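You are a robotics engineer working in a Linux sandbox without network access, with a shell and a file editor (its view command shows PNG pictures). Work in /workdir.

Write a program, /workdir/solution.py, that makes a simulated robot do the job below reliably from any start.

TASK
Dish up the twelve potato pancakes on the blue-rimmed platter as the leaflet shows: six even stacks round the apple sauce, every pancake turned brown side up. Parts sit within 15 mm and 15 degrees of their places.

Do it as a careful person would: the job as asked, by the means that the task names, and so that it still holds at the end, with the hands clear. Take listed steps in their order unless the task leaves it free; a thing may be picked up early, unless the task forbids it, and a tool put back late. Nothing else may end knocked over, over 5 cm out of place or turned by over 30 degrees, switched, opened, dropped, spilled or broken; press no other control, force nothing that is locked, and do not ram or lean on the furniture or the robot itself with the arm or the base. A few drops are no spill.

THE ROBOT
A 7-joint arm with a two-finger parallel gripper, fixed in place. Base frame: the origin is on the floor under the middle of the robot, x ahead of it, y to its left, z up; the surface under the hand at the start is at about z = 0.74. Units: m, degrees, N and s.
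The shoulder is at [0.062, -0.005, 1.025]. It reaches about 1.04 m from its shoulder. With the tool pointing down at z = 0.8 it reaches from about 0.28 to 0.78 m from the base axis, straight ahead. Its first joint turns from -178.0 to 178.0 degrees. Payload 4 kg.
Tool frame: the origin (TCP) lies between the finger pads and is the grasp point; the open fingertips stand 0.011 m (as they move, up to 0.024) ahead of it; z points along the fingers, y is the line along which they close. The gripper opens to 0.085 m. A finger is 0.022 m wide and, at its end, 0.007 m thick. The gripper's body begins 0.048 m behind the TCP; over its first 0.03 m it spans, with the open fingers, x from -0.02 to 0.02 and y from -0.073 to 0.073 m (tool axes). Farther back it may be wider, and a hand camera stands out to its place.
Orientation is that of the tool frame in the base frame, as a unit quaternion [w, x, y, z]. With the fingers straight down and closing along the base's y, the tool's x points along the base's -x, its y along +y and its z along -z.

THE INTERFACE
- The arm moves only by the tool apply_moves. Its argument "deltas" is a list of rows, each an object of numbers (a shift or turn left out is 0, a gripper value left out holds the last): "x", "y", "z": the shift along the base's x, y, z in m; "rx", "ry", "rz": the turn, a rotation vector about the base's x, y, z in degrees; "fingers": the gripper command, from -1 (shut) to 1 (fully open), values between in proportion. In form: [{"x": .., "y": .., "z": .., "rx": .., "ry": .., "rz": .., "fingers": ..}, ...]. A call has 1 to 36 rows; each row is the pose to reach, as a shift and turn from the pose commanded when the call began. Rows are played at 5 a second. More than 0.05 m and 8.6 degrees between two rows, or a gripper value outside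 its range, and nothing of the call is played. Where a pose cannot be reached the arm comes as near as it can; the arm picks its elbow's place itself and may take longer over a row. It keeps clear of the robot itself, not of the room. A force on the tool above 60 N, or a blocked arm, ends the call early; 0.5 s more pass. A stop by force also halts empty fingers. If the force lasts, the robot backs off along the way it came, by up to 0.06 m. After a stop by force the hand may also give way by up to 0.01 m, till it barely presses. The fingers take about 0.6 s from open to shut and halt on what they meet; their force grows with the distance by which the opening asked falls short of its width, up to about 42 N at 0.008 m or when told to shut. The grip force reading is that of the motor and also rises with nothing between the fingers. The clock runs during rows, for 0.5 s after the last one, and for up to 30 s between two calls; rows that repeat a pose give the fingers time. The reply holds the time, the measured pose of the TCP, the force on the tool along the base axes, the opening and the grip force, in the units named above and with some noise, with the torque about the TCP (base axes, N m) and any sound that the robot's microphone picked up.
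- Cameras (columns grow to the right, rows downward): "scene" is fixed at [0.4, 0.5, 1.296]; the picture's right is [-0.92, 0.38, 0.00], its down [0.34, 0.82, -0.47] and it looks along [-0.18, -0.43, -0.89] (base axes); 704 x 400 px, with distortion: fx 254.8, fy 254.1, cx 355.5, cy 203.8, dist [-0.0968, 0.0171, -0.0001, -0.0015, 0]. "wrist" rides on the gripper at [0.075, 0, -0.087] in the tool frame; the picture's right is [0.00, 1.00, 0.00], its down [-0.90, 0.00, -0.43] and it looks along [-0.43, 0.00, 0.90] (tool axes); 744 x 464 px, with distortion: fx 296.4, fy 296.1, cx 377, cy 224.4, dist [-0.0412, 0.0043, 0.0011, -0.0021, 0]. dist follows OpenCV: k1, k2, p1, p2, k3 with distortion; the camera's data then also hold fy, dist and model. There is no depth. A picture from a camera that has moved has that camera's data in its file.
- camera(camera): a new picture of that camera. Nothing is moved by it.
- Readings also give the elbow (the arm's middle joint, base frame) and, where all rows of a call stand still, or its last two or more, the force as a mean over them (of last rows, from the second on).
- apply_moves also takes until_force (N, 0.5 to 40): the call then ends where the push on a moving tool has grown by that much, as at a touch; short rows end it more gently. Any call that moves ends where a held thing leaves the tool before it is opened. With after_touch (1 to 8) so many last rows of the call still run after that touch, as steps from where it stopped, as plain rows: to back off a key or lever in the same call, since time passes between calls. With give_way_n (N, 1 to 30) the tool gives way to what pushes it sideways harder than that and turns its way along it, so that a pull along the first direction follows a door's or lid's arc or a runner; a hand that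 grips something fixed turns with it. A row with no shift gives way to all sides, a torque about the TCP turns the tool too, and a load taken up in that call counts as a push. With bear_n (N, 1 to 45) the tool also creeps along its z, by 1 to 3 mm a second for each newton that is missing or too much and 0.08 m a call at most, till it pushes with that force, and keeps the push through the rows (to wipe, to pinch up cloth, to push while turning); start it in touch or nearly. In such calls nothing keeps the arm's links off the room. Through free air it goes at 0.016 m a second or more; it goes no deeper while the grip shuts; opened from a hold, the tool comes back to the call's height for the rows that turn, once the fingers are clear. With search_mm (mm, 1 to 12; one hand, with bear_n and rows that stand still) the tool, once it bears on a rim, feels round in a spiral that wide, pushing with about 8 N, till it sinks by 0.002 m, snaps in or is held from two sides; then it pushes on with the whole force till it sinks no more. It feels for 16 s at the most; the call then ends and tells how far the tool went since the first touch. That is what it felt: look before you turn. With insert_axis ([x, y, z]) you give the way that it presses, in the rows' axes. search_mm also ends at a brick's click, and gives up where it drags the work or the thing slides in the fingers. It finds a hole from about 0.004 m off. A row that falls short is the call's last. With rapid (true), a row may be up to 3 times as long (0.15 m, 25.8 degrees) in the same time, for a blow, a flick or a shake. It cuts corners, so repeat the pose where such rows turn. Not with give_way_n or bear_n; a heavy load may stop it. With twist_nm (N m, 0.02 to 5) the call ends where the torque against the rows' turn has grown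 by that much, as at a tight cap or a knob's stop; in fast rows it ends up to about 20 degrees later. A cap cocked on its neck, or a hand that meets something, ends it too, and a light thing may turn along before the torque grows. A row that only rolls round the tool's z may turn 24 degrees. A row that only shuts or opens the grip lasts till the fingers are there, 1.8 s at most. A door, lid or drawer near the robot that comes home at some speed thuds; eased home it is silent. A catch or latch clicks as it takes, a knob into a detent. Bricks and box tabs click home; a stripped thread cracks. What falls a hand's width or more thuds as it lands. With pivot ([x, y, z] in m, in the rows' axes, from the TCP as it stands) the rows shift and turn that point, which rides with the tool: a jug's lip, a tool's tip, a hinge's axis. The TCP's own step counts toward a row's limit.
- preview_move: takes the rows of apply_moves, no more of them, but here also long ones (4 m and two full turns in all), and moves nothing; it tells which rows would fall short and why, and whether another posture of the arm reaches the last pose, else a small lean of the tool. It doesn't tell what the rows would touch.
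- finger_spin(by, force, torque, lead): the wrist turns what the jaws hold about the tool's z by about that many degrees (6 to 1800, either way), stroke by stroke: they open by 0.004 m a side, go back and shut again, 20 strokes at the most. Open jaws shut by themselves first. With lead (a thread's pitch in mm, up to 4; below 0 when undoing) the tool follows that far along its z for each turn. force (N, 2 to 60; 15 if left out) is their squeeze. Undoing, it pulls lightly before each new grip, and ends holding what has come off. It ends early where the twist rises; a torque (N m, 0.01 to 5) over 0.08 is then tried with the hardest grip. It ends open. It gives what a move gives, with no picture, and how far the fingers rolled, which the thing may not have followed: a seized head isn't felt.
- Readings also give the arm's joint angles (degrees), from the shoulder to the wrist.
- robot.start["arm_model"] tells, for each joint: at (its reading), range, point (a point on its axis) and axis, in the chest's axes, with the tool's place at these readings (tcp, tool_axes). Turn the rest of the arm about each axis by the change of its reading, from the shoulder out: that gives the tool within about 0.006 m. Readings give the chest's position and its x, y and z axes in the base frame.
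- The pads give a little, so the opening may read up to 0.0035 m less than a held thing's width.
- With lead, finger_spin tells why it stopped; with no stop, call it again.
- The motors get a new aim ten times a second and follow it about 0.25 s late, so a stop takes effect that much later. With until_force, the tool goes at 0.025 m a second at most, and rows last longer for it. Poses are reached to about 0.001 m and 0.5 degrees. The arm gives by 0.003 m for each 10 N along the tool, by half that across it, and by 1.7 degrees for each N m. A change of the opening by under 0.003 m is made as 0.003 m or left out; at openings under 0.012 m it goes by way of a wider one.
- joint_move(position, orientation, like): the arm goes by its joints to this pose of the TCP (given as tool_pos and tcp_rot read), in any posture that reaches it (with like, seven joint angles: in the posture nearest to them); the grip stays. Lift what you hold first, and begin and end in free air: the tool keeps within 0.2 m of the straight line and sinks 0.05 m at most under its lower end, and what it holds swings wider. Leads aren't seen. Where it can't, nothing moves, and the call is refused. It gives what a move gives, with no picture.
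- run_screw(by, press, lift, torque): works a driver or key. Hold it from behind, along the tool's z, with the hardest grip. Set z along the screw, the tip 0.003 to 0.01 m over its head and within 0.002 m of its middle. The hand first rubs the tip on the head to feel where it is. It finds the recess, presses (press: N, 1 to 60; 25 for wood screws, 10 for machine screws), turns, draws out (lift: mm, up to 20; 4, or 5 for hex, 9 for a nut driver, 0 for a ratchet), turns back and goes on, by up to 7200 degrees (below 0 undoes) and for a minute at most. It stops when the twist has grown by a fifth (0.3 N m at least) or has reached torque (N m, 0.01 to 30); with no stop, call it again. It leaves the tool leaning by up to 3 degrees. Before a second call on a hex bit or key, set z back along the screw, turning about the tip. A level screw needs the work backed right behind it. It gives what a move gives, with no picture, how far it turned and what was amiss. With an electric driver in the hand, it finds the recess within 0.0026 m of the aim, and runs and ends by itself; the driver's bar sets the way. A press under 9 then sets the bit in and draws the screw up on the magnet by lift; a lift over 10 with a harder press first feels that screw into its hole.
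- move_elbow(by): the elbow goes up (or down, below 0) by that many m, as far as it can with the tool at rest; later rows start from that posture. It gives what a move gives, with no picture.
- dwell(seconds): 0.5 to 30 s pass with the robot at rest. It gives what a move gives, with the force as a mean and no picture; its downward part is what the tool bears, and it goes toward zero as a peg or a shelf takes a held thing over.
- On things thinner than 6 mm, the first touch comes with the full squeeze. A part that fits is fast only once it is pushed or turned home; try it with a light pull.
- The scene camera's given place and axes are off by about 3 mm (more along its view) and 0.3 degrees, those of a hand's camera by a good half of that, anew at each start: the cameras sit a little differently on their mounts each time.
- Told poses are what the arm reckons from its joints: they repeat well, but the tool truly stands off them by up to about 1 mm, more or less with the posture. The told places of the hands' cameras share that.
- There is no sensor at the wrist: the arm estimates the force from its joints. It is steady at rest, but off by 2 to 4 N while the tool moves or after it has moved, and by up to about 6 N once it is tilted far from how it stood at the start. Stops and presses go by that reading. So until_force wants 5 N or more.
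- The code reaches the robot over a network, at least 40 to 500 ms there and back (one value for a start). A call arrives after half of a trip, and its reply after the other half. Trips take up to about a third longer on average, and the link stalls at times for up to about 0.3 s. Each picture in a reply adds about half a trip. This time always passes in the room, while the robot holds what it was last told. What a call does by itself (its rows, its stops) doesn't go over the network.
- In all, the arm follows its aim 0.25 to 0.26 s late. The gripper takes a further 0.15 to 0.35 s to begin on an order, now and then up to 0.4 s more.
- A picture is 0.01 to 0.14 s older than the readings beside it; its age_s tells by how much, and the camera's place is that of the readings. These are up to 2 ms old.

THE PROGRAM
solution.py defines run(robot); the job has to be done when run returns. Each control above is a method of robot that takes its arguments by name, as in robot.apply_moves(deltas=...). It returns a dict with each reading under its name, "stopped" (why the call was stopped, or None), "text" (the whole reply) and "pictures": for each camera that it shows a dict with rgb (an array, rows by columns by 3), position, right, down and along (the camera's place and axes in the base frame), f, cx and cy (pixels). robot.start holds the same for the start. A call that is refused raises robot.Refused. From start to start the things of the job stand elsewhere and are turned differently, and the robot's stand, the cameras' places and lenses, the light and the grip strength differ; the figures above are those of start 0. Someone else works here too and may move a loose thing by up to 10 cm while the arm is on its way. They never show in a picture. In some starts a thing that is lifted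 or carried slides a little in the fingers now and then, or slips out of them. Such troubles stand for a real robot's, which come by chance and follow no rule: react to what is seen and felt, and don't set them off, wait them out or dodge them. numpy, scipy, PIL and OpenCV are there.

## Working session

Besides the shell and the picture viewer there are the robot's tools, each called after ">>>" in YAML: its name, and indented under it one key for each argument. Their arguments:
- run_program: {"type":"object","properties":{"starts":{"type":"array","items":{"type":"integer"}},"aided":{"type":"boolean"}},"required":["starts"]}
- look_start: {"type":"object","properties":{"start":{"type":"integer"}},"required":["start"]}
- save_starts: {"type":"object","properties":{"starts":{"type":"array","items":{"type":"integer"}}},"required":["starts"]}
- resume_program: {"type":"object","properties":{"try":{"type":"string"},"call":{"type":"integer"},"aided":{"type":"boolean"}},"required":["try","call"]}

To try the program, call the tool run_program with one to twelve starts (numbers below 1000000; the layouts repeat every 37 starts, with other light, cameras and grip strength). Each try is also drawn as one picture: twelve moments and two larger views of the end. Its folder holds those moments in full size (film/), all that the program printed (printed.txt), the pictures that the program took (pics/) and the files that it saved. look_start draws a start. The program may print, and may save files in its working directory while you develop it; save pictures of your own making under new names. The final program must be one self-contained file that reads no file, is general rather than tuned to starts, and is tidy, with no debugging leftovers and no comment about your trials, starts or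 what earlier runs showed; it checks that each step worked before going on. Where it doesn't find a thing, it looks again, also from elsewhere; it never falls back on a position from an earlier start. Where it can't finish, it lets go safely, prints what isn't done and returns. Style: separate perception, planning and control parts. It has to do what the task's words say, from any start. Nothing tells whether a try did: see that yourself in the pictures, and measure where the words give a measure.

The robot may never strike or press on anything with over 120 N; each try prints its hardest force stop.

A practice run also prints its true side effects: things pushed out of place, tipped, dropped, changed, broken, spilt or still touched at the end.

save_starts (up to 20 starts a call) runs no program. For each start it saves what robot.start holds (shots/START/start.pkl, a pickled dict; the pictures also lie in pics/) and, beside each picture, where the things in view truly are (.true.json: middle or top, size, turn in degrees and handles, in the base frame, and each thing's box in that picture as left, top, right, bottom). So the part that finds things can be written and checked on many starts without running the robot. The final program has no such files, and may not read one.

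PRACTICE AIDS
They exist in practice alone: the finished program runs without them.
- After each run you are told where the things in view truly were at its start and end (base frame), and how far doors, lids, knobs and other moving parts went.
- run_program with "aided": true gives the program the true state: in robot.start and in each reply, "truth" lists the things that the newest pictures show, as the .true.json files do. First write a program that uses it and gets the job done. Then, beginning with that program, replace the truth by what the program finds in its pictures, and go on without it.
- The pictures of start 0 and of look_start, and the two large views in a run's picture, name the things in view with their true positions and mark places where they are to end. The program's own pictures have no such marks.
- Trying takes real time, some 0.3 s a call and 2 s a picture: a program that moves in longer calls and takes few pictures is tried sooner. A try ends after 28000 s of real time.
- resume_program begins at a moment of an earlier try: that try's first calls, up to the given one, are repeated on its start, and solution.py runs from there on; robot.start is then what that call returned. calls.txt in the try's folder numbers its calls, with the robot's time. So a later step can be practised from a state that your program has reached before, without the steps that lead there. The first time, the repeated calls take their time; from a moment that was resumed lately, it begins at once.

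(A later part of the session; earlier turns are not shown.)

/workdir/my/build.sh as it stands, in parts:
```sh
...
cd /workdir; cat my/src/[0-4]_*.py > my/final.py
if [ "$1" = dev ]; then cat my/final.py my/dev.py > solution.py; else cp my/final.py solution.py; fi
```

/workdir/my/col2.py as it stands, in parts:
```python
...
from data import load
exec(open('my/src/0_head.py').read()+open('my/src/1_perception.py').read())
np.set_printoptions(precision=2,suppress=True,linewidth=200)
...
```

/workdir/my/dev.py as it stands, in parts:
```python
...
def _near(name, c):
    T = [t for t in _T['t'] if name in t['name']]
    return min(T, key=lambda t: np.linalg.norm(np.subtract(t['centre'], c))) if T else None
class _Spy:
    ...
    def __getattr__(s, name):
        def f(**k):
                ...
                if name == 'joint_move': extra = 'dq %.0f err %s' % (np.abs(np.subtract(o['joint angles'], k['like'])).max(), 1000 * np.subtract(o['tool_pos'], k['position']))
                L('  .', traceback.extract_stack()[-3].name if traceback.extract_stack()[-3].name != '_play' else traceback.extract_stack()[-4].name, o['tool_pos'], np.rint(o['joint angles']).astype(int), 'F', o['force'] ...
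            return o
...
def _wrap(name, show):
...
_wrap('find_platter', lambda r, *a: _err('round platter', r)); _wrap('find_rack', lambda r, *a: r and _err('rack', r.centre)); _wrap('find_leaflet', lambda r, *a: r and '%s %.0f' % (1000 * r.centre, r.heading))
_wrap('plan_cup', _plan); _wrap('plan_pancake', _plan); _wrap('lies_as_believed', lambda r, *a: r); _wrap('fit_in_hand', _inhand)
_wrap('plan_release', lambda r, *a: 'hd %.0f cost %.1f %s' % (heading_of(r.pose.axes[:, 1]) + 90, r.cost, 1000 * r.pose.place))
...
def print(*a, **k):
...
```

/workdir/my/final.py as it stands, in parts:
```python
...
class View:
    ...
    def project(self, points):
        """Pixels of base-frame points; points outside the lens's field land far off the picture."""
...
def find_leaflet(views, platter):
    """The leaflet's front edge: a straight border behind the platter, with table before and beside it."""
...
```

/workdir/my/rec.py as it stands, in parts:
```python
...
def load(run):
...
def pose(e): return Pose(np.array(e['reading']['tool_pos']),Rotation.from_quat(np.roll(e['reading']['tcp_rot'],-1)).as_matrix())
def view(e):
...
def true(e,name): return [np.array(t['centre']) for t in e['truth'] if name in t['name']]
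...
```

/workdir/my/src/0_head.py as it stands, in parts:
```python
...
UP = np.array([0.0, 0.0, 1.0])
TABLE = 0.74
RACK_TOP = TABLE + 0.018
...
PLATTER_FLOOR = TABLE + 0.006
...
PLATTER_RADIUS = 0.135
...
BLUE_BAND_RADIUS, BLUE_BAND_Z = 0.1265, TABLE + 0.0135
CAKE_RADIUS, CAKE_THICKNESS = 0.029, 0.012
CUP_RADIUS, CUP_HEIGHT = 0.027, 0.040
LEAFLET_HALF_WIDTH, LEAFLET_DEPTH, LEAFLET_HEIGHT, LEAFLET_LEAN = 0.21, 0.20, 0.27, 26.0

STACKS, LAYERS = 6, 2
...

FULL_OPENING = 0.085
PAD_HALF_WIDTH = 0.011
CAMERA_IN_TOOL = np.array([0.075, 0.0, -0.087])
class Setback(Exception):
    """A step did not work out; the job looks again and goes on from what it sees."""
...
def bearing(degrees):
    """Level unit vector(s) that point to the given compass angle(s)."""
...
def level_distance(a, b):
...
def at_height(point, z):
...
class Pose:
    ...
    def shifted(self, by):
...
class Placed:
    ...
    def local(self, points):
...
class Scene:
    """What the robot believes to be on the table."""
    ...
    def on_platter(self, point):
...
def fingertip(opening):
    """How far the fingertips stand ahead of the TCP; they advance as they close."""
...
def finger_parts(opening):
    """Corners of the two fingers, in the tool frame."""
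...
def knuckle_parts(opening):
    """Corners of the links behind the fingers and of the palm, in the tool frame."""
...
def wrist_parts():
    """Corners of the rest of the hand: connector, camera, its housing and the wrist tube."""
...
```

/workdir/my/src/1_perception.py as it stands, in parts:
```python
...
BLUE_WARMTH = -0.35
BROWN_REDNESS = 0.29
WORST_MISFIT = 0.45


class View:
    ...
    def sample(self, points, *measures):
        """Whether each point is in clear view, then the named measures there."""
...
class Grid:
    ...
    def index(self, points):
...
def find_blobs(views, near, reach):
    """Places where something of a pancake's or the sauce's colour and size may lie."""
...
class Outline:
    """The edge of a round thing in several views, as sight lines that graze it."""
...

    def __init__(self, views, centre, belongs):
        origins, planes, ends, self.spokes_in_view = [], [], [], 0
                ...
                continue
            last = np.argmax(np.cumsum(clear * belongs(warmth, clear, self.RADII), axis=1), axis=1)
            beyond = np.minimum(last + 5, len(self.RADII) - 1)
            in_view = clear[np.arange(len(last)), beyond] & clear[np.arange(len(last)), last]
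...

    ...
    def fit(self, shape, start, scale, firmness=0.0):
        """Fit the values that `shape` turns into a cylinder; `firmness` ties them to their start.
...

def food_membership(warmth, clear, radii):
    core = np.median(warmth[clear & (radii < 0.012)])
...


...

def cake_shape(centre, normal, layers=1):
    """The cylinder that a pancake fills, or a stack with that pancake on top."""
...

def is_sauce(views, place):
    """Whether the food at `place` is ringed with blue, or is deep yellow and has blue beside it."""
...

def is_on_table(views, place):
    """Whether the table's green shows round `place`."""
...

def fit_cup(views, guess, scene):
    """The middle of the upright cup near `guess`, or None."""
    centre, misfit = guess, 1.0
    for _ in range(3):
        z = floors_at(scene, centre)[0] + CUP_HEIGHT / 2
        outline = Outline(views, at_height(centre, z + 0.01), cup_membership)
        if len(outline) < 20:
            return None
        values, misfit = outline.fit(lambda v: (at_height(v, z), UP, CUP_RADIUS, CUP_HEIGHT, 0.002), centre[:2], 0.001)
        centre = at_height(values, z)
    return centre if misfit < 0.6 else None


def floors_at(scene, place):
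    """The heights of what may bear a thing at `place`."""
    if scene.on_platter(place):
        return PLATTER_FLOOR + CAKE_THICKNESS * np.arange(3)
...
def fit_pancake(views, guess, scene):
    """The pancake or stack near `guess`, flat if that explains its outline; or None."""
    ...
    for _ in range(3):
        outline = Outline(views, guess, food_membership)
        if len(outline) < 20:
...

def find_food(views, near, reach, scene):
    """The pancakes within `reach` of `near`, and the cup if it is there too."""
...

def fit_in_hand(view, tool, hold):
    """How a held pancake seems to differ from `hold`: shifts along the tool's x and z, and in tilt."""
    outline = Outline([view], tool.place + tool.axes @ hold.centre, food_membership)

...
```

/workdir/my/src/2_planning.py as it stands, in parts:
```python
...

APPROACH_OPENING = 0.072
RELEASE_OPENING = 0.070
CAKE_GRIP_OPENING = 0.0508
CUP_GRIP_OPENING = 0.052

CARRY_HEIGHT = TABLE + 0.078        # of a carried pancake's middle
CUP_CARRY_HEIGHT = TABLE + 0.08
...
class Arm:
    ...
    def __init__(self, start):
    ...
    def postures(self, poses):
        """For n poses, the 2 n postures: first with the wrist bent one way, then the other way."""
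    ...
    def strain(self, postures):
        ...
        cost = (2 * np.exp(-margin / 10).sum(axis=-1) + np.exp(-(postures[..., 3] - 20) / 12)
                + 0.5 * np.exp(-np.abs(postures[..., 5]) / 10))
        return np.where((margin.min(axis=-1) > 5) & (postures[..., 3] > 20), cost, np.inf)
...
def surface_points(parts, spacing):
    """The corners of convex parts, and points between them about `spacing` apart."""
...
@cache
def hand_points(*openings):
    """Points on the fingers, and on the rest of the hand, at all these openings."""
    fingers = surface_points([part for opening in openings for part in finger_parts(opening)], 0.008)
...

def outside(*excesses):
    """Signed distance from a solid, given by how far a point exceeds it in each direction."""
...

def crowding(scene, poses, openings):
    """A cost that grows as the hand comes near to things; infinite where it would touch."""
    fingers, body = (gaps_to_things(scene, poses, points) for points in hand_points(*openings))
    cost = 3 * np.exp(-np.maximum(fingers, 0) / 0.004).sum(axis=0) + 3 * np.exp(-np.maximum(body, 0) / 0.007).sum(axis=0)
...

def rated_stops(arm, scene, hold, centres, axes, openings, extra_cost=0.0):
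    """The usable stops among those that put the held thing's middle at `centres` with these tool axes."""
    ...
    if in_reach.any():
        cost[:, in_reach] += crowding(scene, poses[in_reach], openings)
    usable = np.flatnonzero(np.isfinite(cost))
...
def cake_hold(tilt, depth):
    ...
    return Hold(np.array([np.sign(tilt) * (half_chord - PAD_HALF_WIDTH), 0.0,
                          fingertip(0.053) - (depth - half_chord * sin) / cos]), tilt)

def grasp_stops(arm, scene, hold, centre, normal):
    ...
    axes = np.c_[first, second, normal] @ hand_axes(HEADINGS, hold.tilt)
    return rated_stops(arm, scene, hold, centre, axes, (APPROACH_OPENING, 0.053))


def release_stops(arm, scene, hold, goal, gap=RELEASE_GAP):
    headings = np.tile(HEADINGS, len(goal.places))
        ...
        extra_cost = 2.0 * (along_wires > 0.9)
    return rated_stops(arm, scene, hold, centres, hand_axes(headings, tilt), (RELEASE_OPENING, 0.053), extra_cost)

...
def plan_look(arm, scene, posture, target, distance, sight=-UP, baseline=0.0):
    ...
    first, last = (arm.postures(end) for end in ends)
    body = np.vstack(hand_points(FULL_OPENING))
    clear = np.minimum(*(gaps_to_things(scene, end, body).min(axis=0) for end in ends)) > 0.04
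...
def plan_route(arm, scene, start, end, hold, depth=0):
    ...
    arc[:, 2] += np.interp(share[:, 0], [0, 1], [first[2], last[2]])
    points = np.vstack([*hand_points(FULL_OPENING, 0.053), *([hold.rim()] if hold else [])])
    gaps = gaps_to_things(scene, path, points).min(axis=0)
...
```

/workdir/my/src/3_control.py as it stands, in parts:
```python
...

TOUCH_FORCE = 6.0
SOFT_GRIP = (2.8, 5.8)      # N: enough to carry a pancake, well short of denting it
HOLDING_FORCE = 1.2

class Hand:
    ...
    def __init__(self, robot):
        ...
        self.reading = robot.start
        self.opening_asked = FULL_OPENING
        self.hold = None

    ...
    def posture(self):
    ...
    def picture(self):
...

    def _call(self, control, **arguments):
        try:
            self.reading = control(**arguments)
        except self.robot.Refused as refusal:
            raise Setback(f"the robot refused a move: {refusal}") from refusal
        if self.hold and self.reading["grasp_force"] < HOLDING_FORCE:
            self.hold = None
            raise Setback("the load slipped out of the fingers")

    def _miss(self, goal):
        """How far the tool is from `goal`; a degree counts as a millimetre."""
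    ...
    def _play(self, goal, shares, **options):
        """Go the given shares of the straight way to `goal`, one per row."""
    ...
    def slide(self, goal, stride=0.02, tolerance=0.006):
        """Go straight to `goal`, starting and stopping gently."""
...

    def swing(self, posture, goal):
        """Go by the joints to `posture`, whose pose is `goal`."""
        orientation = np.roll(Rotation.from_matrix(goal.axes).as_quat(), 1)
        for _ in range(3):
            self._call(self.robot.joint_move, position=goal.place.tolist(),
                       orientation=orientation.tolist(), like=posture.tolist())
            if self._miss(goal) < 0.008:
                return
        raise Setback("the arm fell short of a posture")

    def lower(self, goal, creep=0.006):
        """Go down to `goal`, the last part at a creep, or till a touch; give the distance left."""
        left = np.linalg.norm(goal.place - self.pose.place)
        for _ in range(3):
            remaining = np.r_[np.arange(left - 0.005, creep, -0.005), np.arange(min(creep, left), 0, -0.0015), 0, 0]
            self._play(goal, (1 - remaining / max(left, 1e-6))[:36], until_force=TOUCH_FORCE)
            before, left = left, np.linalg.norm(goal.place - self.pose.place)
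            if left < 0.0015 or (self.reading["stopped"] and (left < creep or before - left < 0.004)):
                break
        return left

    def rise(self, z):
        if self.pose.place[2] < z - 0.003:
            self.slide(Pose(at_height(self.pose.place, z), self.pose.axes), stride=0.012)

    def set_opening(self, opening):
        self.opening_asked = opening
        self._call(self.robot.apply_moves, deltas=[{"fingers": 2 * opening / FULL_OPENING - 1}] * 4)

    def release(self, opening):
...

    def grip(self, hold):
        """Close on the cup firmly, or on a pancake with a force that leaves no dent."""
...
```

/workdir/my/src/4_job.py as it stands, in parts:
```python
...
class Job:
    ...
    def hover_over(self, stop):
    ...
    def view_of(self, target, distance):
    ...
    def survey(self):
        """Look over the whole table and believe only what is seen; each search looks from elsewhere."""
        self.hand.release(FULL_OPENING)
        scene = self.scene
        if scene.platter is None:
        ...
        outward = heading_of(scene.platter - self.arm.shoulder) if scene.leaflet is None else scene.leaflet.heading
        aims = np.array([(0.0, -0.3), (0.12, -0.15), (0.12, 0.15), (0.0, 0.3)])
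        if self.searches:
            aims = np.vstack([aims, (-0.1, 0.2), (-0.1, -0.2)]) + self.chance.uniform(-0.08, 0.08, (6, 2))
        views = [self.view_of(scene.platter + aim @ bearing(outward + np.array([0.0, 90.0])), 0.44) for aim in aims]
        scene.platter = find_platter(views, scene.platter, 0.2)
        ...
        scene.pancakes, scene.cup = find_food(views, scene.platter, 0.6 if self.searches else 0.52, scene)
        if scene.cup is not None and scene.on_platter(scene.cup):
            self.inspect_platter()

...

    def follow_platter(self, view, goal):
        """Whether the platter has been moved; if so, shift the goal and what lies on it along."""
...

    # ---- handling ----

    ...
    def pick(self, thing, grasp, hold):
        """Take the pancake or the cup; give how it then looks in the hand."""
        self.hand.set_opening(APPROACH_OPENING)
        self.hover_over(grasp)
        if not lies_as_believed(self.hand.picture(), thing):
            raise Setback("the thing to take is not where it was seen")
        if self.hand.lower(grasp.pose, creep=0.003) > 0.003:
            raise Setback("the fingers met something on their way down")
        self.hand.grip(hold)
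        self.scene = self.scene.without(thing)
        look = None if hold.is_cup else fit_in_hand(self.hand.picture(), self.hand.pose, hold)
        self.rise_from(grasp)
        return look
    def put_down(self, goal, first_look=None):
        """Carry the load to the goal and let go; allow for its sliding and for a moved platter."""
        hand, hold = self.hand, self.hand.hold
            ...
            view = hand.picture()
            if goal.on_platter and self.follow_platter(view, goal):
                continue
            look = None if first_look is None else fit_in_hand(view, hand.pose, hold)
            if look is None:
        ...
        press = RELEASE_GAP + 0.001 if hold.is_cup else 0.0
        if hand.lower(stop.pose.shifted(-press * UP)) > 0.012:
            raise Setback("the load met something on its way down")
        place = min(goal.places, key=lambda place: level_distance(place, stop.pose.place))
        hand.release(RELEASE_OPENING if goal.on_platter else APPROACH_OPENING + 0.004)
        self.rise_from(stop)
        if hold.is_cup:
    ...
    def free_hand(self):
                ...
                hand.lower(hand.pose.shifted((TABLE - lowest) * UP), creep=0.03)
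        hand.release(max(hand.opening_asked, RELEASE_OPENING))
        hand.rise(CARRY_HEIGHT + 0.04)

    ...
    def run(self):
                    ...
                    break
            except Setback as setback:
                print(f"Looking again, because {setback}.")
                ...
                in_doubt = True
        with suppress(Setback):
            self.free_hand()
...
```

```bash
cd /workdir && python3 - <<'EOF'
def edit(f,*pairs):
    s=open(f).read()
    for p in pairs:
        if len(p)==2:
            assert p[0] in s,p[0]; s=s.replace(p[0],p[1])
        else:
            a=s.index(p[0]); b=s.index(p[1],a) if p[1] else len(s); s=s[:a]+p[2]+s[b:]
    open(f,'w').write(s)
open('my/ed.py','w').write('''def edit(f,*pairs):
    f='/workdir/my/'+f; s=open(f).read()
    for p in pairs:
        if len(p)==2:
            assert p[0] in s,p[0]; s=s.replace(p[0],p[1])
        else:
            a=s.index(p[0]); b=s.index(p[1],a) if p[1] else len(s); s=s[:a]+p[2]+s[b:]
    open(f,'w').write(s)
''')
edit('my/src/0_head.py',("CUP_RADIUS, CUP_HEIGHT = 0.027, 0.040\n","CUP_RADIUS, CUP_HEIGHT = 0.027, 0.040\nSAUCE_RADIUS, SAUCE_ABOVE_MIDDLE = 0.0225, 0.018\n"))
edit('my/src/1_perception.py',
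("BROWN_REDNESS = 0.29\n","BROWN_REDNESS = 0.29\nSAUCE_YELLOWNESS = 0.32\n"),
("    def __init__(self, views, centre, belongs):","    def __init__(self, views, centre):"),
("            last = np.argmax(np.cumsum(clear * belongs(warmth, clear, self.RADII), axis=1), axis=1)\n",
"""            half_core = np.clip(0.5 * np.median(warmth[clear & (self.RADII < 0.012)]), 0.2, 0.42)
            last = np.argmax(np.cumsum(clear * np.clip((warmth - half_core) / 0.1, -1.5, 1), axis=1), axis=1)
"""),
("def food_membership","def cake_shape",""),
("def is_sauce","def is_on_table",'''def sauce_shape(cup):
    return cup + SAUCE_ABOVE_MIDDLE * UP, UP, SAUCE_RADIUS, 0.0, 0.0


def is_sauce(views, place):
    """Whether the food at `place` is of a deeper yellow than any pancake."""
    disc = place + np.arange(0.002, 0.018, 0.002)[:, None, None] * bearing(np.arange(0, 360, 15))
    samples = [view.sample(disc, "food", "yellowness", "redness") for view in views]
    excess = np.concatenate([(yellow - red)[clear & (food > 0.5)] for clear, food, yellow, red in samples])
    return len(excess) > 20 and np.median(excess) > SAUCE_YELLOWNESS


'''),
("def fit_cup","def floors_at",'''def fit_cup(views, guess, scene):
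    """The middle of the upright cup near `guess`, from the round of its sauce; or None."""
    fits = []
    for floor in [PLATTER_FLOOR] if scene.on_platter(guess) else [TABLE, RACK_TOP]:
        centre, misfit = at_height(guess, floor + CUP_HEIGHT / 2), 1.0
        for _ in range(3):
            outline = Outline(views, sauce_shape(centre)[0])
            if len(outline) >= 20:
                place, misfit = outline.fit(lambda v: sauce_shape(at_height(v, centre[2])), centre[:2], 0.001)
                centre = at_height(place, centre[2])
        fits.append((misfit, centre))
    misfit, centre = min(fits, key=lambda fit: fit[0])
    return centre if misfit < 0.55 else None


'''),
("Outline(views, guess, food_membership)","Outline(views, guess)"),
("Outline([view], tool.place + tool.axes @ hold.centre, food_membership)","Outline([view], tool.place + tool.axes @ hold.centre)"),
("def find_food","def fit_in_hand",'''def is_behind_leaflet(scene, place):
    if scene.leaflet is None:
        return False
    behind, aside = scene.leaflet.local(place)
    return behind > 0 and abs(aside) < LEAFLET_HALF_WIDTH + 0.5 * behind


def find_food(views, near, reach, scene):
    """The pancakes within `reach` of `near`, and the cup if it is there too."""
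    pancakes, cup, tried = [], None, []
    for place in find_blobs(views, near, reach):
        if (any(level_distance(place, other) < 0.012 for other in tried) or is_behind_leaflet(scene, place)
                or any(level_distance(place, cake.centre) < 0.025 for cake in pancakes)):
            continue
        tried.append(place)
        if level_distance(place, scene.platter) > PLATTER_RADIUS + CAKE_RADIUS and not is_on_table(views, place):
            continue
        if is_sauce(views, place):
            cup = fit_cup(views, place, scene) if cup is None else cup
            continue
        cake = fit_pancake(views, place, scene)
        if cake and all(np.linalg.norm(cake.centre - other.centre) > 0.02 for other in pancakes):
            pancakes.append(cake)
    return [cake for cake in pancakes if cup is None or level_distance(cake.centre, cup) > CUP_RADIUS], cup


def lies_as_believed(view, thing):
    """Whether a close picture shows the pancake, or the cup, where it is believed to be."""
    def shape(shift):
        if isinstance(thing, Pancake):
            return cake_shape(thing.centre + at_height(shift, 0.0), thing.normal, thing.layers)
        return sauce_shape(thing + at_height(shift, 0.0))

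    outline = Outline([view], shape(np.zeros(2))[0])
    if len(outline) < 10:
        return False
    shift, misfit = outline.fit(shape, np.zeros(2), 0.001, firmness=0.3)
    return misfit < 0.65 and np.linalg.norm(shift) < 0.008


def platter_has_moved(view, platter):
    """Whether the picture shows no blue band where it should."""
    radii = BLUE_BAND_RADIUS + np.arange(-0.004, 0.0041, 0.002)
    band = at_height(platter, BLUE_BAND_Z) + radii[:, None, None] * bearing(np.arange(0, 360, 3))
    clear, blue, food = view.sample(band, "blue", "food")
    in_view = clear.all(axis=0) & (food.max(axis=0) < 0.5)
    return in_view.sum() > 8 and np.mean(blue.max(axis=0)[in_view] > 0.5) < 0.5


'''))
edit('my/src/2_planning.py',
("APPROACH_OPENING = 0.072\nRELEASE_OPENING = 0.070\nCAKE_GRIP_OPENING = 0.0508\nCUP_GRIP_OPENING = 0.052\n\n",""),
("+ 0.5 * np.exp(-np.abs(postures[..., 5]) / 10))","+ 1.5 * np.exp(-np.abs(postures[..., 5]) / 12))"),
("@cache\ndef hand_points","def outside",'''@cache
def hand_points():
    """Points on the fingers, and on the rest of the hand, both open and closed on a pancake."""
    openings = (OPEN, CLOSED_ON_CAKE)
    fingers = surface_points([part for opening in openings for part in finger_parts(opening)], 0.008)
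    knuckles = surface_points([part for opening in openings for part in knuckle_parts(opening)], 0.02)
    return fingers, np.vstack([knuckles, surface_points(wrist_parts(), 0.035)])


'''),
("def crowding(scene, poses, openings):","def crowding(scene, poses):"),("hand_points(*openings))","hand_points())"),
("centres, axes, openings, extra_cost","centres, axes, extra_cost"),("poses[in_reach], openings)","poses[in_reach])"),
("fingertip(0.053)","fingertip(CLOSED_ON_CAKE)"),(", (APPROACH_OPENING, 0.053))",")"),(" (RELEASE_OPENING, 0.053),",""),
("hand_points(FULL_OPENING, 0.053)","hand_points()"),("hand_points(FULL_OPENING)","hand_points()"))
edit('my/src/0_head.py',("FULL_OPENING = 0.085\n","FULL_OPENING, OPEN, CLOSED_ON_CAKE = 0.085, 0.072, 0.052\n"))
edit('my/src/3_control.py',
("TOUCH_FORCE = 6.0\nSOFT_GRIP = (2.8, 5.8)      # N: enough to carry a pancake, well short of denting it\n",
"CAKE_GRIP_OPENING, CUP_GRIP_OPENING = 0.0498, 0.052\nSOFT_GRIP = (2.6, 5.9)      # N: enough to carry a pancake, well short of denting it\nTOUCH_FORCE = 5.0\n"),
("        self.opening_asked = FULL_OPENING\n",""),("        self.opening_asked = opening\n",""),
("    def _call","    def _miss",'''    def _call(self, control, **arguments):
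        self.reading = control(**arguments)
        if self.hold and self.reading["grasp_force"] < HOLDING_FORCE:
            self.hold = None
            raise Setback("the load slipped out of the fingers")

'''),
("    def swing","    def rise",'''    def swing(self, posture, goal):
        """Go by the joints to `posture`, whose pose is `goal`; go straight there if that is refused."""
        orientation = np.roll(Rotation.from_matrix(goal.axes).as_quat(), 1)
        for _ in range(3):
            try:
                self._call(self.robot.joint_move, position=goal.place.tolist(),
                           orientation=orientation.tolist(), like=posture.tolist())
            except self.robot.Refused:
                self.slide(goal)
            if self._miss(goal) < 0.008:
                return
        raise Setback("the arm fell short of a posture")

    def lower(self, goal, creep):
        """Go down to `goal` or till a touch, the last `creep` m very slowly; give the distance left."""
        left = np.linalg.norm(goal.place - self.pose.place)
        for _ in range(4):
            remaining = np.r_[np.arange(left - 0.005, creep, -0.005), np.arange(min(creep, left - 0.001), 0, -0.0012), 0, 0]
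            self._play(goal, (1 - remaining / max(left, 1e-6))[:36], until_force=TOUCH_FORCE)
            left = np.linalg.norm(goal.place - self.pose.place)
            if left < 0.0015 or self.reading["stopped"]:
                break
        return left

'''),
("    def release","    def grip",'''    def open(self):
        self.hold = None
        for _ in range(3):
            if abs(self.reading["opening"] - OPEN) > 0.0025:
                self.set_opening(OPEN)

'''))
edit('my/src/4_job.py',
("        self.hand.release(FULL_OPENING)\n        scene = self.scene","        scene = self.scene"),
("        aims = np.array([(0.0, -0.3)","        views = [self.view_of(scene.platter + aim",'''        aims = np.array([(0.02, -0.33), (0.0, -0.12), (0.18, 0.0), (0.0, 0.12), (0.02, 0.33)])
        if self.searches:
            aims = np.vstack([aims, (-0.15, 0.25), (-0.15, -0.25)]) + self.chance.uniform(-0.08, 0.08, (7, 2))
'''),
("        if scene.cup is not None and scene.on_platter(scene.cup):\n","        if scene.cup is None or scene.on_platter(scene.cup):\n"),
("    def follow_platter","    # ---- handling",""),
("        self.hand.set_opening(APPROACH_OPENING)\n        self.hover_over(grasp)\n","        self.hand.grip(hold)\n",'''        self.hover_over(grasp)
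        just_above = 0.03 if hold.is_cup else 0.017
        if self.hand.lower(grasp.pose.shifted(just_above * UP), creep=0.0) > 0.003:
            raise Setback("the fingers met something on their way down")
        if not lies_as_believed(self.hand.picture(), thing):
            raise Setback("the thing to take is not where it was seen")
        if self.hand.lower(grasp.pose, creep=just_above) > 0.003:
            raise Setback("the fingers met something on their way down")
'''),
('''            if goal.on_platter and self.follow_platter(view, goal):
                continue
''','''            if goal.on_platter and platter_has_moved(view, self.scene.platter):
                raise Setback("the platter is not where it was")
'''),
("allow for its sliding and for a moved platter.","allow for its sliding between the pads."),
("hand.lower(stop.pose.shifted(-press * UP))","hand.lower(stop.pose.shifted(-press * UP), creep=0.012)"),
("        hand.release(RELEASE_OPENING if goal.on_platter else APPROACH_OPENING + 0.004)\n","        hand.open()\n"),
("        self.hand.release(FULL_OPENING)\n",""),
("        hand.release(max(hand.opening_asked, RELEASE_OPENING))\n","        hand.open()\n"),
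("            except Setback as setback:","            except (Setback, self.hand.robot.Refused) as setback:"),
("with suppress(Setback):","with suppress(Setback, self.hand.robot.Refused):"))
edit('my/dev.py',("_wrap('fit_in_hand', _inhand)","_wrap('fit_in_hand', _inhand); _wrap('platter_has_moved', lambda r, *a: r)"),
("o['stopped'] or '')","(o['stopped'] or '')[:60])"),
("    T = [t for t in _T['t'] if name in t['name']]\n    return min(T, key=lambda t: np.linalg.norm(np.subtract(t['centre'], c))) if T else None",
"    T = [t for t in _T['t'] if name in t['name'] and level_distance(t['centre'], c) < 0.15]\n    return min(T, key=lambda t: np.linalg.norm(np.subtract(t['centre'], c))) if T else None"))
EOF
my/build.sh dev; python3 - <<'EOF'
import sys; sys.path.insert(0,'my')
from rec import *
R=load('008_start0'); V=[view(R[n]) for n in (98,100,102,104) if n in R] 
sc=Scene(platter=np.array([.502,.2,.746]))
V=[view(R[n]) for n in R if 'survey' in R[n]['caller'] and 'inspect_platter' not in R[n]['caller']]
for a,b in ((0,4),(4,8),(8,14),(14,20)):
    P,cup=find_food(V[a:b],sc.platter,0.52,sc); print(len(P),cup*1000 if cup is not None else None)
for n in (46,68,91,93): print([platter_has_moved(view(R[n]),sc.platter+d) for d in ([0,0,0],[0.03,0,0],[0,0.03,0],[-.02,.02,0])])
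print(lies_as_believed(view(R[17]),np.array([.7147,.2524,.76])),lies_as_believed(view(R[17]),np.array([.7147,.2624,.76])))
EOF
```

```text
14 [715.4 250.9 760. ]
12 None
12 None
12 [503.  198.8 766. ]
[np.False_, np.True_, np.True_, np.True_]
[np.False_, np.True_, np.True_, np.True_]
[np.False_, np.True_, np.True_, np.False_]
[np.False_, np.True_, np.False_, np.False_]
True False
```

```bash
cd /workdir && python3 - <<'EOF'
import sys; sys.path.insert(0,'my')
from rec import *
R=load('008_start0')
sc=Scene(platter=np.array([.502,.2,.746]))
V=[view(R[n]) for n in R if 'survey' in R[n]['caller'] and 'inspect_platter' not in R[n]['caller']]
sc.leaflet=find_leaflet(V[:4],sc.platter)
P,cup=find_food(V[:4],sc.platter,0.52,sc); print(len(P),[(c.centre*1000,round(c.misfit,2)) for c in P if c.misfit>0.25])
for a,b in ((4,8),(8,14)):
  B=[p for p in find_blobs(V[a:b],sc.platter,0.05)]; print(np.array(B)*1000,[is_sauce(V[a:b],p) for p in B],[fit_cup(V[a:b],p,sc) for p in B])
  o=Outline(V[a:b],np.array([.502,.2,.784])); print(len(o),o.spokes_in_view,o.fit(lambda v:sauce_shape(at_height(v,0.766)),np.array([.502,.2]),0.001))
EOF
```

```text
14 [(array([279.7, 547.7, 764. ]), np.float64(0.41)), (array([341.2,  73.3, 769.1]), np.float64(0.33))]
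[[502. 188. 763.]
 [498. 198. 763.]
 [498. 210. 763.]] [np.False_, np.False_, np.False_] [array([0.5, 0.2, 0.8]), array([0.5, 0.2, 0.8]), array([0.5, 0.2, 0.8])]
117 125 (array([0.5, 0.2]), np.float64(0.18175287039712018))
[[498. 190. 763.]
 [506. 198. 763.]
 [502. 208. 763.]
 [512. 184. 763.]
 [492. 194. 763.]] [np.False_, np.False_, np.False_, np.False_, np.False_] [array([0.5, 0.2, 0.8]), array([0.5, 0.2, 0.8]), array([0.5, 0.2, 0.8]), array([0.5, 0.2, 0.8]), array([0.5, 0.2, 0.8])]
164 175 (array([0.5, 0.2]), np.float64(0.1689412972764348))
```

```bash
cd /workdir && python3 - <<'EOF'
import sys; sys.path.insert(0,'my')
from rec import *
R=load('008_start0'); ims=[]
for n in R:
    v=view(R[n]); c=true(R[n],'sauce cup')
    if not c: continue
    disc=c[0]+0.018*UP+np.arange(0.002,0.018,0.002)[:,None,None]*bearing(np.arange(0,360,15))
    ok,y,r=v.sample(disc,'yellowness','redness')
    if ok.mean()>0.9:
        print(n,'%.2f %.2f'%(np.median(y),np.median(r)),end=' | ')
        if n in (102,104,111,113,161,163):
            px=v.project(c[0][None])[0].astype(int); ims.append(cv2.resize(cv2.imread(R[n]['file'])[px[1]-50:px[1]+50,px[0]-50:px[0]+50],(240,240)))
row=[]
for n in (4,6,8,10):
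    v=view(R[n]); im=cv2.imread(R[n]['file']); px=v.project(np.array([[.3412,.0733,.769]]))[0].astype(int); cv2.circle(im,tuple(px),25,(0,0,255),1); row.append(cv2.resize(im,(360,225)))
top=np.hstack(ims); top=np.pad(top,((0,0),(0,1440-top.shape[1]),(0,0)))
cv2.imwrite('my/m.png',np.vstack([top,np.hstack(row)]))
EOF
```

```text
6 0.77 0.34 | 8 0.77 0.33 | 10 0.81 0.34 | 12 0.65 0.33 | 14 0.69 0.33 | 17 0.68 0.33 | 23 0.86 0.35 | 30 0.69 0.34 | 32 0.55 0.33 | 34 0.48 0.32 | 36 0.61 0.34 | 52 0.70 0.34 | 54 0.55 0.33 | 68 0.76 0.34 | 74 0.70 0.34 | 76 0.56 0.33 | 100 0.67 0.33 | 104 0.54 0.32 | 113 0.59 0.33 | 115 0.49 0.31 | 117 0.77 0.33 | 119 0.72 0.33 | 128 0.53 0.31 | 130 0.68 0.33 | 137 0.55 0.33 | 139 0.55 0.32 | 141 0.67 0.32 | 143 0.68 0.33 | 145 0.70 0.33 | 151 0.51 0.32 | 155 0.66 0.33 | 157 0.79 0.34 | 159 0.56 0.32 | 161 0.61 0.32 | 163 0.54 0.32 | 177 0.70 0.33 | 179 0.49 0.32 | 181 0.58 0.33 | 183 0.62 0.32 | 185 0.69 0.33 | 187 0.65 0.33 | 192 0.50 0.32 | 198 0.76 0.32 | 200 0.61 0.33 | 210 0.52 0.32 | 212 0.57 0.33 | 214 0.57 0.32 | 216 0.71 0.33 | 218 0.76 0.34 | 
```

View /workdir/my/m.png

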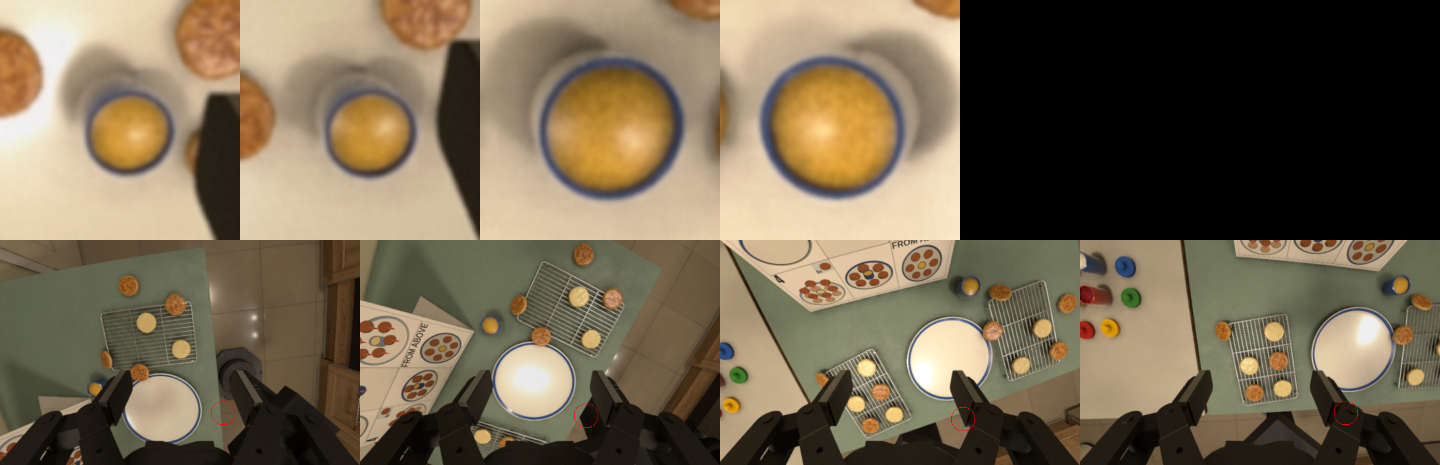

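```bash
cd /workdir; wc -l my/src/*.py my/dev.py; cat my/build.sh; cat my/src/0_head.py
```

```text
  211 my/src/0_head.py
  437 my/src/1_perception.py
  355 my/src/2_planning.py
  115 my/src/3_control.py
  260 my/src/4_job.py
   62 my/dev.py
 1440 total
#!/bin/bash
cd /workdir; cat my/src/[0-4]_*.py > my/final.py
if [ "$1" = dev ]; then cat my/final.py my/dev.py > solution.py; else cp my/final.py solution.py; fi
"""Dish up twelve potato pancakes in six stacks round the apple sauce, brown side up.

The order is the leaflet's: the cup goes to the middle of the platter, then come a
ring of six pancakes and a second ring on top.  A pancake that lies pale side up is
taken with the hand leaning one way, stood on a rack with the hand leaning the other
way, and left to tip over; then it is served like the others.

Parts: shared geometry, perception, planning, control, and the job itself.
Lengths are in m, angles in degrees, places in the base frame.
"""
from contextlib import suppress
from dataclasses import dataclass, field, replace
from functools import cache

import cv2
import numpy as np
from scipy.optimize import least_squares
from scipy.spatial.transform import Rotation

# ============================================================================
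# Shared geometry
# ============================================================================

UP = np.array([0.0, 0.0, 1.0])

TABLE = 0.74
RACK_TOP = TABLE + 0.018
RACK_HALF = np.array([0.137, 0.092])
PLATTER_FLOOR = TABLE + 0.006
PLATTER_RIM = TABLE + 0.016
PLATTER_RADIUS = 0.135
PLATTER_FLAT_RADIUS = 0.112
BLUE_BAND_RADIUS, BLUE_BAND_Z = 0.1265, TABLE + 0.0135
CAKE_RADIUS, CAKE_THICKNESS = 0.029, 0.012
CUP_RADIUS, CUP_HEIGHT = 0.027, 0.040
SAUCE_RADIUS, SAUCE_ABOVE_MIDDLE = 0.0225, 0.018
LEAFLET_HALF_WIDTH, LEAFLET_DEPTH, LEAFLET_HEIGHT, LEAFLET_LEAN = 0.21, 0.20, 0.27, 26.0

STACKS, LAYERS = 6, 2
RING_RADIUS = 0.081

FULL_OPENING, OPEN, CLOSED_ON_CAKE = 0.085, 0.072, 0.052
PAD_HALF_WIDTH = 0.011
CAMERA_IN_TOOL = np.array([0.075, 0.0, -0.087])


class Setback(Exception):
    """A step did not work out; the job looks again and goes on from what it sees."""


def unit(vector):
    return vector / np.linalg.norm(vector, axis=-1, keepdims=True)


def bearing(degrees):
    """Level unit vector(s) that point to the given compass angle(s)."""
    angle = np.radians(degrees)
    return np.stack([np.cos(angle), np.sin(angle), np.zeros_like(angle)], axis=-1)


def heading_of(vector):
    return np.degrees(np.arctan2(vector[..., 1], vector[..., 0]))


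def angle_between(a, b):
    return np.degrees(np.arccos(np.clip(np.sum(a * b, axis=-1), -1.0, 1.0)))


def level_distance(a, b):
    return np.linalg.norm(np.asarray(a)[..., :2] - np.asarray(b)[..., :2], axis=-1)


def at_height(point, z):
    return np.array([point[0], point[1], z])


def plane_axes(normal):
    """Two unit vectors that span the plane across `normal`; the first is level."""
    first = np.cross(UP, normal)
    first = unit(first) if np.linalg.norm(first) > 1e-6 else np.array([1.0, 0.0, 0.0])
    return first, np.cross(normal, first)


def hand_axes(heading, tilt):
    """Tool axes, as columns: pointing down, camera toward `heading`, then leaned to raise the camera."""
    heading, tilt = np.broadcast_arrays(heading, np.radians(tilt))
    ahead, sin, cos = bearing(heading), np.sin(tilt)[..., None], np.cos(tilt)[..., None]
    x, z = cos * ahead + sin * UP, sin * ahead - cos * UP
    return np.stack([x, np.cross(z, x), z], axis=-1)


@dataclass
class Pose:
    """Place and axes (as columns) of the tool; either one pose or a batch of them."""
    place: np.ndarray
    axes: np.ndarray

    def __getitem__(self, index):
        return Pose(self.place[index], self.axes[index])

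    def shifted(self, by):
        return Pose(self.place + by, self.axes)

    def to_base(self, points):
        return points @ np.swapaxes(self.axes, -1, -2) + self.place[..., None, :]


@dataclass
class Hold:
    """How a thing sits in the hand: its middle in the tool frame, and the hand's tilt that levels it."""
    centre: np.ndarray
    tilt: float
    is_cup: bool = False

    @property
    def normal(self):
        return hand_axes(0.0, self.tilt)[2]

    def rim(self):
        """Points round the thing's upper and lower edge, in the tool frame."""
        radius, height = (CUP_RADIUS, CUP_HEIGHT) if self.is_cup else (CAKE_RADIUS, CAKE_THICKNESS)
        ring = radius * bearing(np.arange(0, 360, 30))
        return self.centre + np.vstack([ring + height / 2 * UP, ring - height / 2 * UP]) @ hand_axes(0.0, self.tilt)


@dataclass(eq=False)
class Pancake:
    """A pancake, or a stack of `layers`: middle and upward normal of the top one."""
    centre: np.ndarray
    normal: np.ndarray
    brown_up: bool = True
    layers: int = 1
    misfit: float = 0.0

    @property
    def tilt(self):
        return angle_between(self.normal, UP)


@dataclass(eq=False)
class Placed:
    """Where a rack's middle or the middle of the leaflet's front edge is, and its heading."""
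    centre: np.ndarray
    heading: float

    def local(self, points):
        offset = np.asarray(points)[..., :2] - self.centre[:2]
        return np.stack([offset @ bearing(self.heading + turn)[:2] for turn in (0, 90)], axis=-1)


@dataclass
class Scene:
    """What the robot believes to be on the table."""
    platter: np.ndarray = None
    cup: np.ndarray = None
    leaflet: Placed = None
    racks: list = field(default_factory=list)
    pancakes: list = field(default_factory=list)

    def on_platter(self, point):
        return level_distance(point, self.platter) < PLATTER_FLAT_RADIUS

    def without(self, thing):
        """The scene once the cup, a pancake or the top of a stack has been taken away."""
        if not isinstance(thing, Pancake):
            return replace(self, cup=None)
        rest = [cake for cake in self.pancakes if cake is not thing]
        if thing.layers > 1:
            rest.append(Pancake(thing.centre - CAKE_THICKNESS * UP, UP, layers=thing.layers - 1))
        return replace(self, pancakes=rest)


def fingertip(opening):
    """How far the fingertips stand ahead of the TCP; they advance as they close."""
    link = 0.0571
    return np.sqrt(link ** 2 - (opening / 2 - 0.005) ** 2) - 0.032


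def prism(outline, x_from, x_to):
    return np.array([(x, y, z) for y, z in outline for x in (x_from, x_to)])


def block(x_from, x_to, half_y, z_from, z_to):
    return prism([(y, z) for y in (-half_y, half_y) for z in (z_from, z_to)], x_from, x_to)


def finger_parts(opening):
    """Corners of the two fingers, in the tool frame."""
    y, z = opening / 2, fingertip(opening)
    outline = [(y, z), (y + 0.007, z), (y + 0.014, z - 0.009), (y + 0.014, z - 0.038), (y, z - 0.038)]
    finger = prism(outline, -PAD_HALF_WIDTH, PAD_HALF_WIDTH)
    return [finger, finger * [1, -1, 1]]


def knuckle_parts(opening):
    """Corners of the links behind the fingers and of the palm, in the tool frame."""
    y, z = opening / 2, fingertip(opening)
    outline = [(y + 0.002, z - 0.036), (y + 0.018, z - 0.036), (y + 0.031, z - 0.043),
               (0.07, -0.09), (0.0, -0.09), (0.0, -0.07)]
    links = prism(outline, -0.02, 0.02)
    return [links, links * [1, -1, 1], block(-0.02, 0.02, 0.022, -0.09, -0.048)]


def wrist_parts():
    """Corners of the rest of the hand: connector, camera, its housing and the wrist tube."""
    camera = np.array([(x, y, z) for y in (-0.016, 0.016)
                       for x, z in ((0.089, -0.081), (0.097, -0.102), (0.04, -0.125), (0.06, -0.092))])
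    tube = np.vstack([radius * bearing(np.arange(0, 360, 45)) + z * UP
                      for radius, z in ((0.04, -0.10), (0.05, -0.35))])
    return [block(-0.056, -0.03, 0.016, -0.12, -0.08), camera, block(0.03, 0.082, 0.05, -0.165, -0.14), tube]
```

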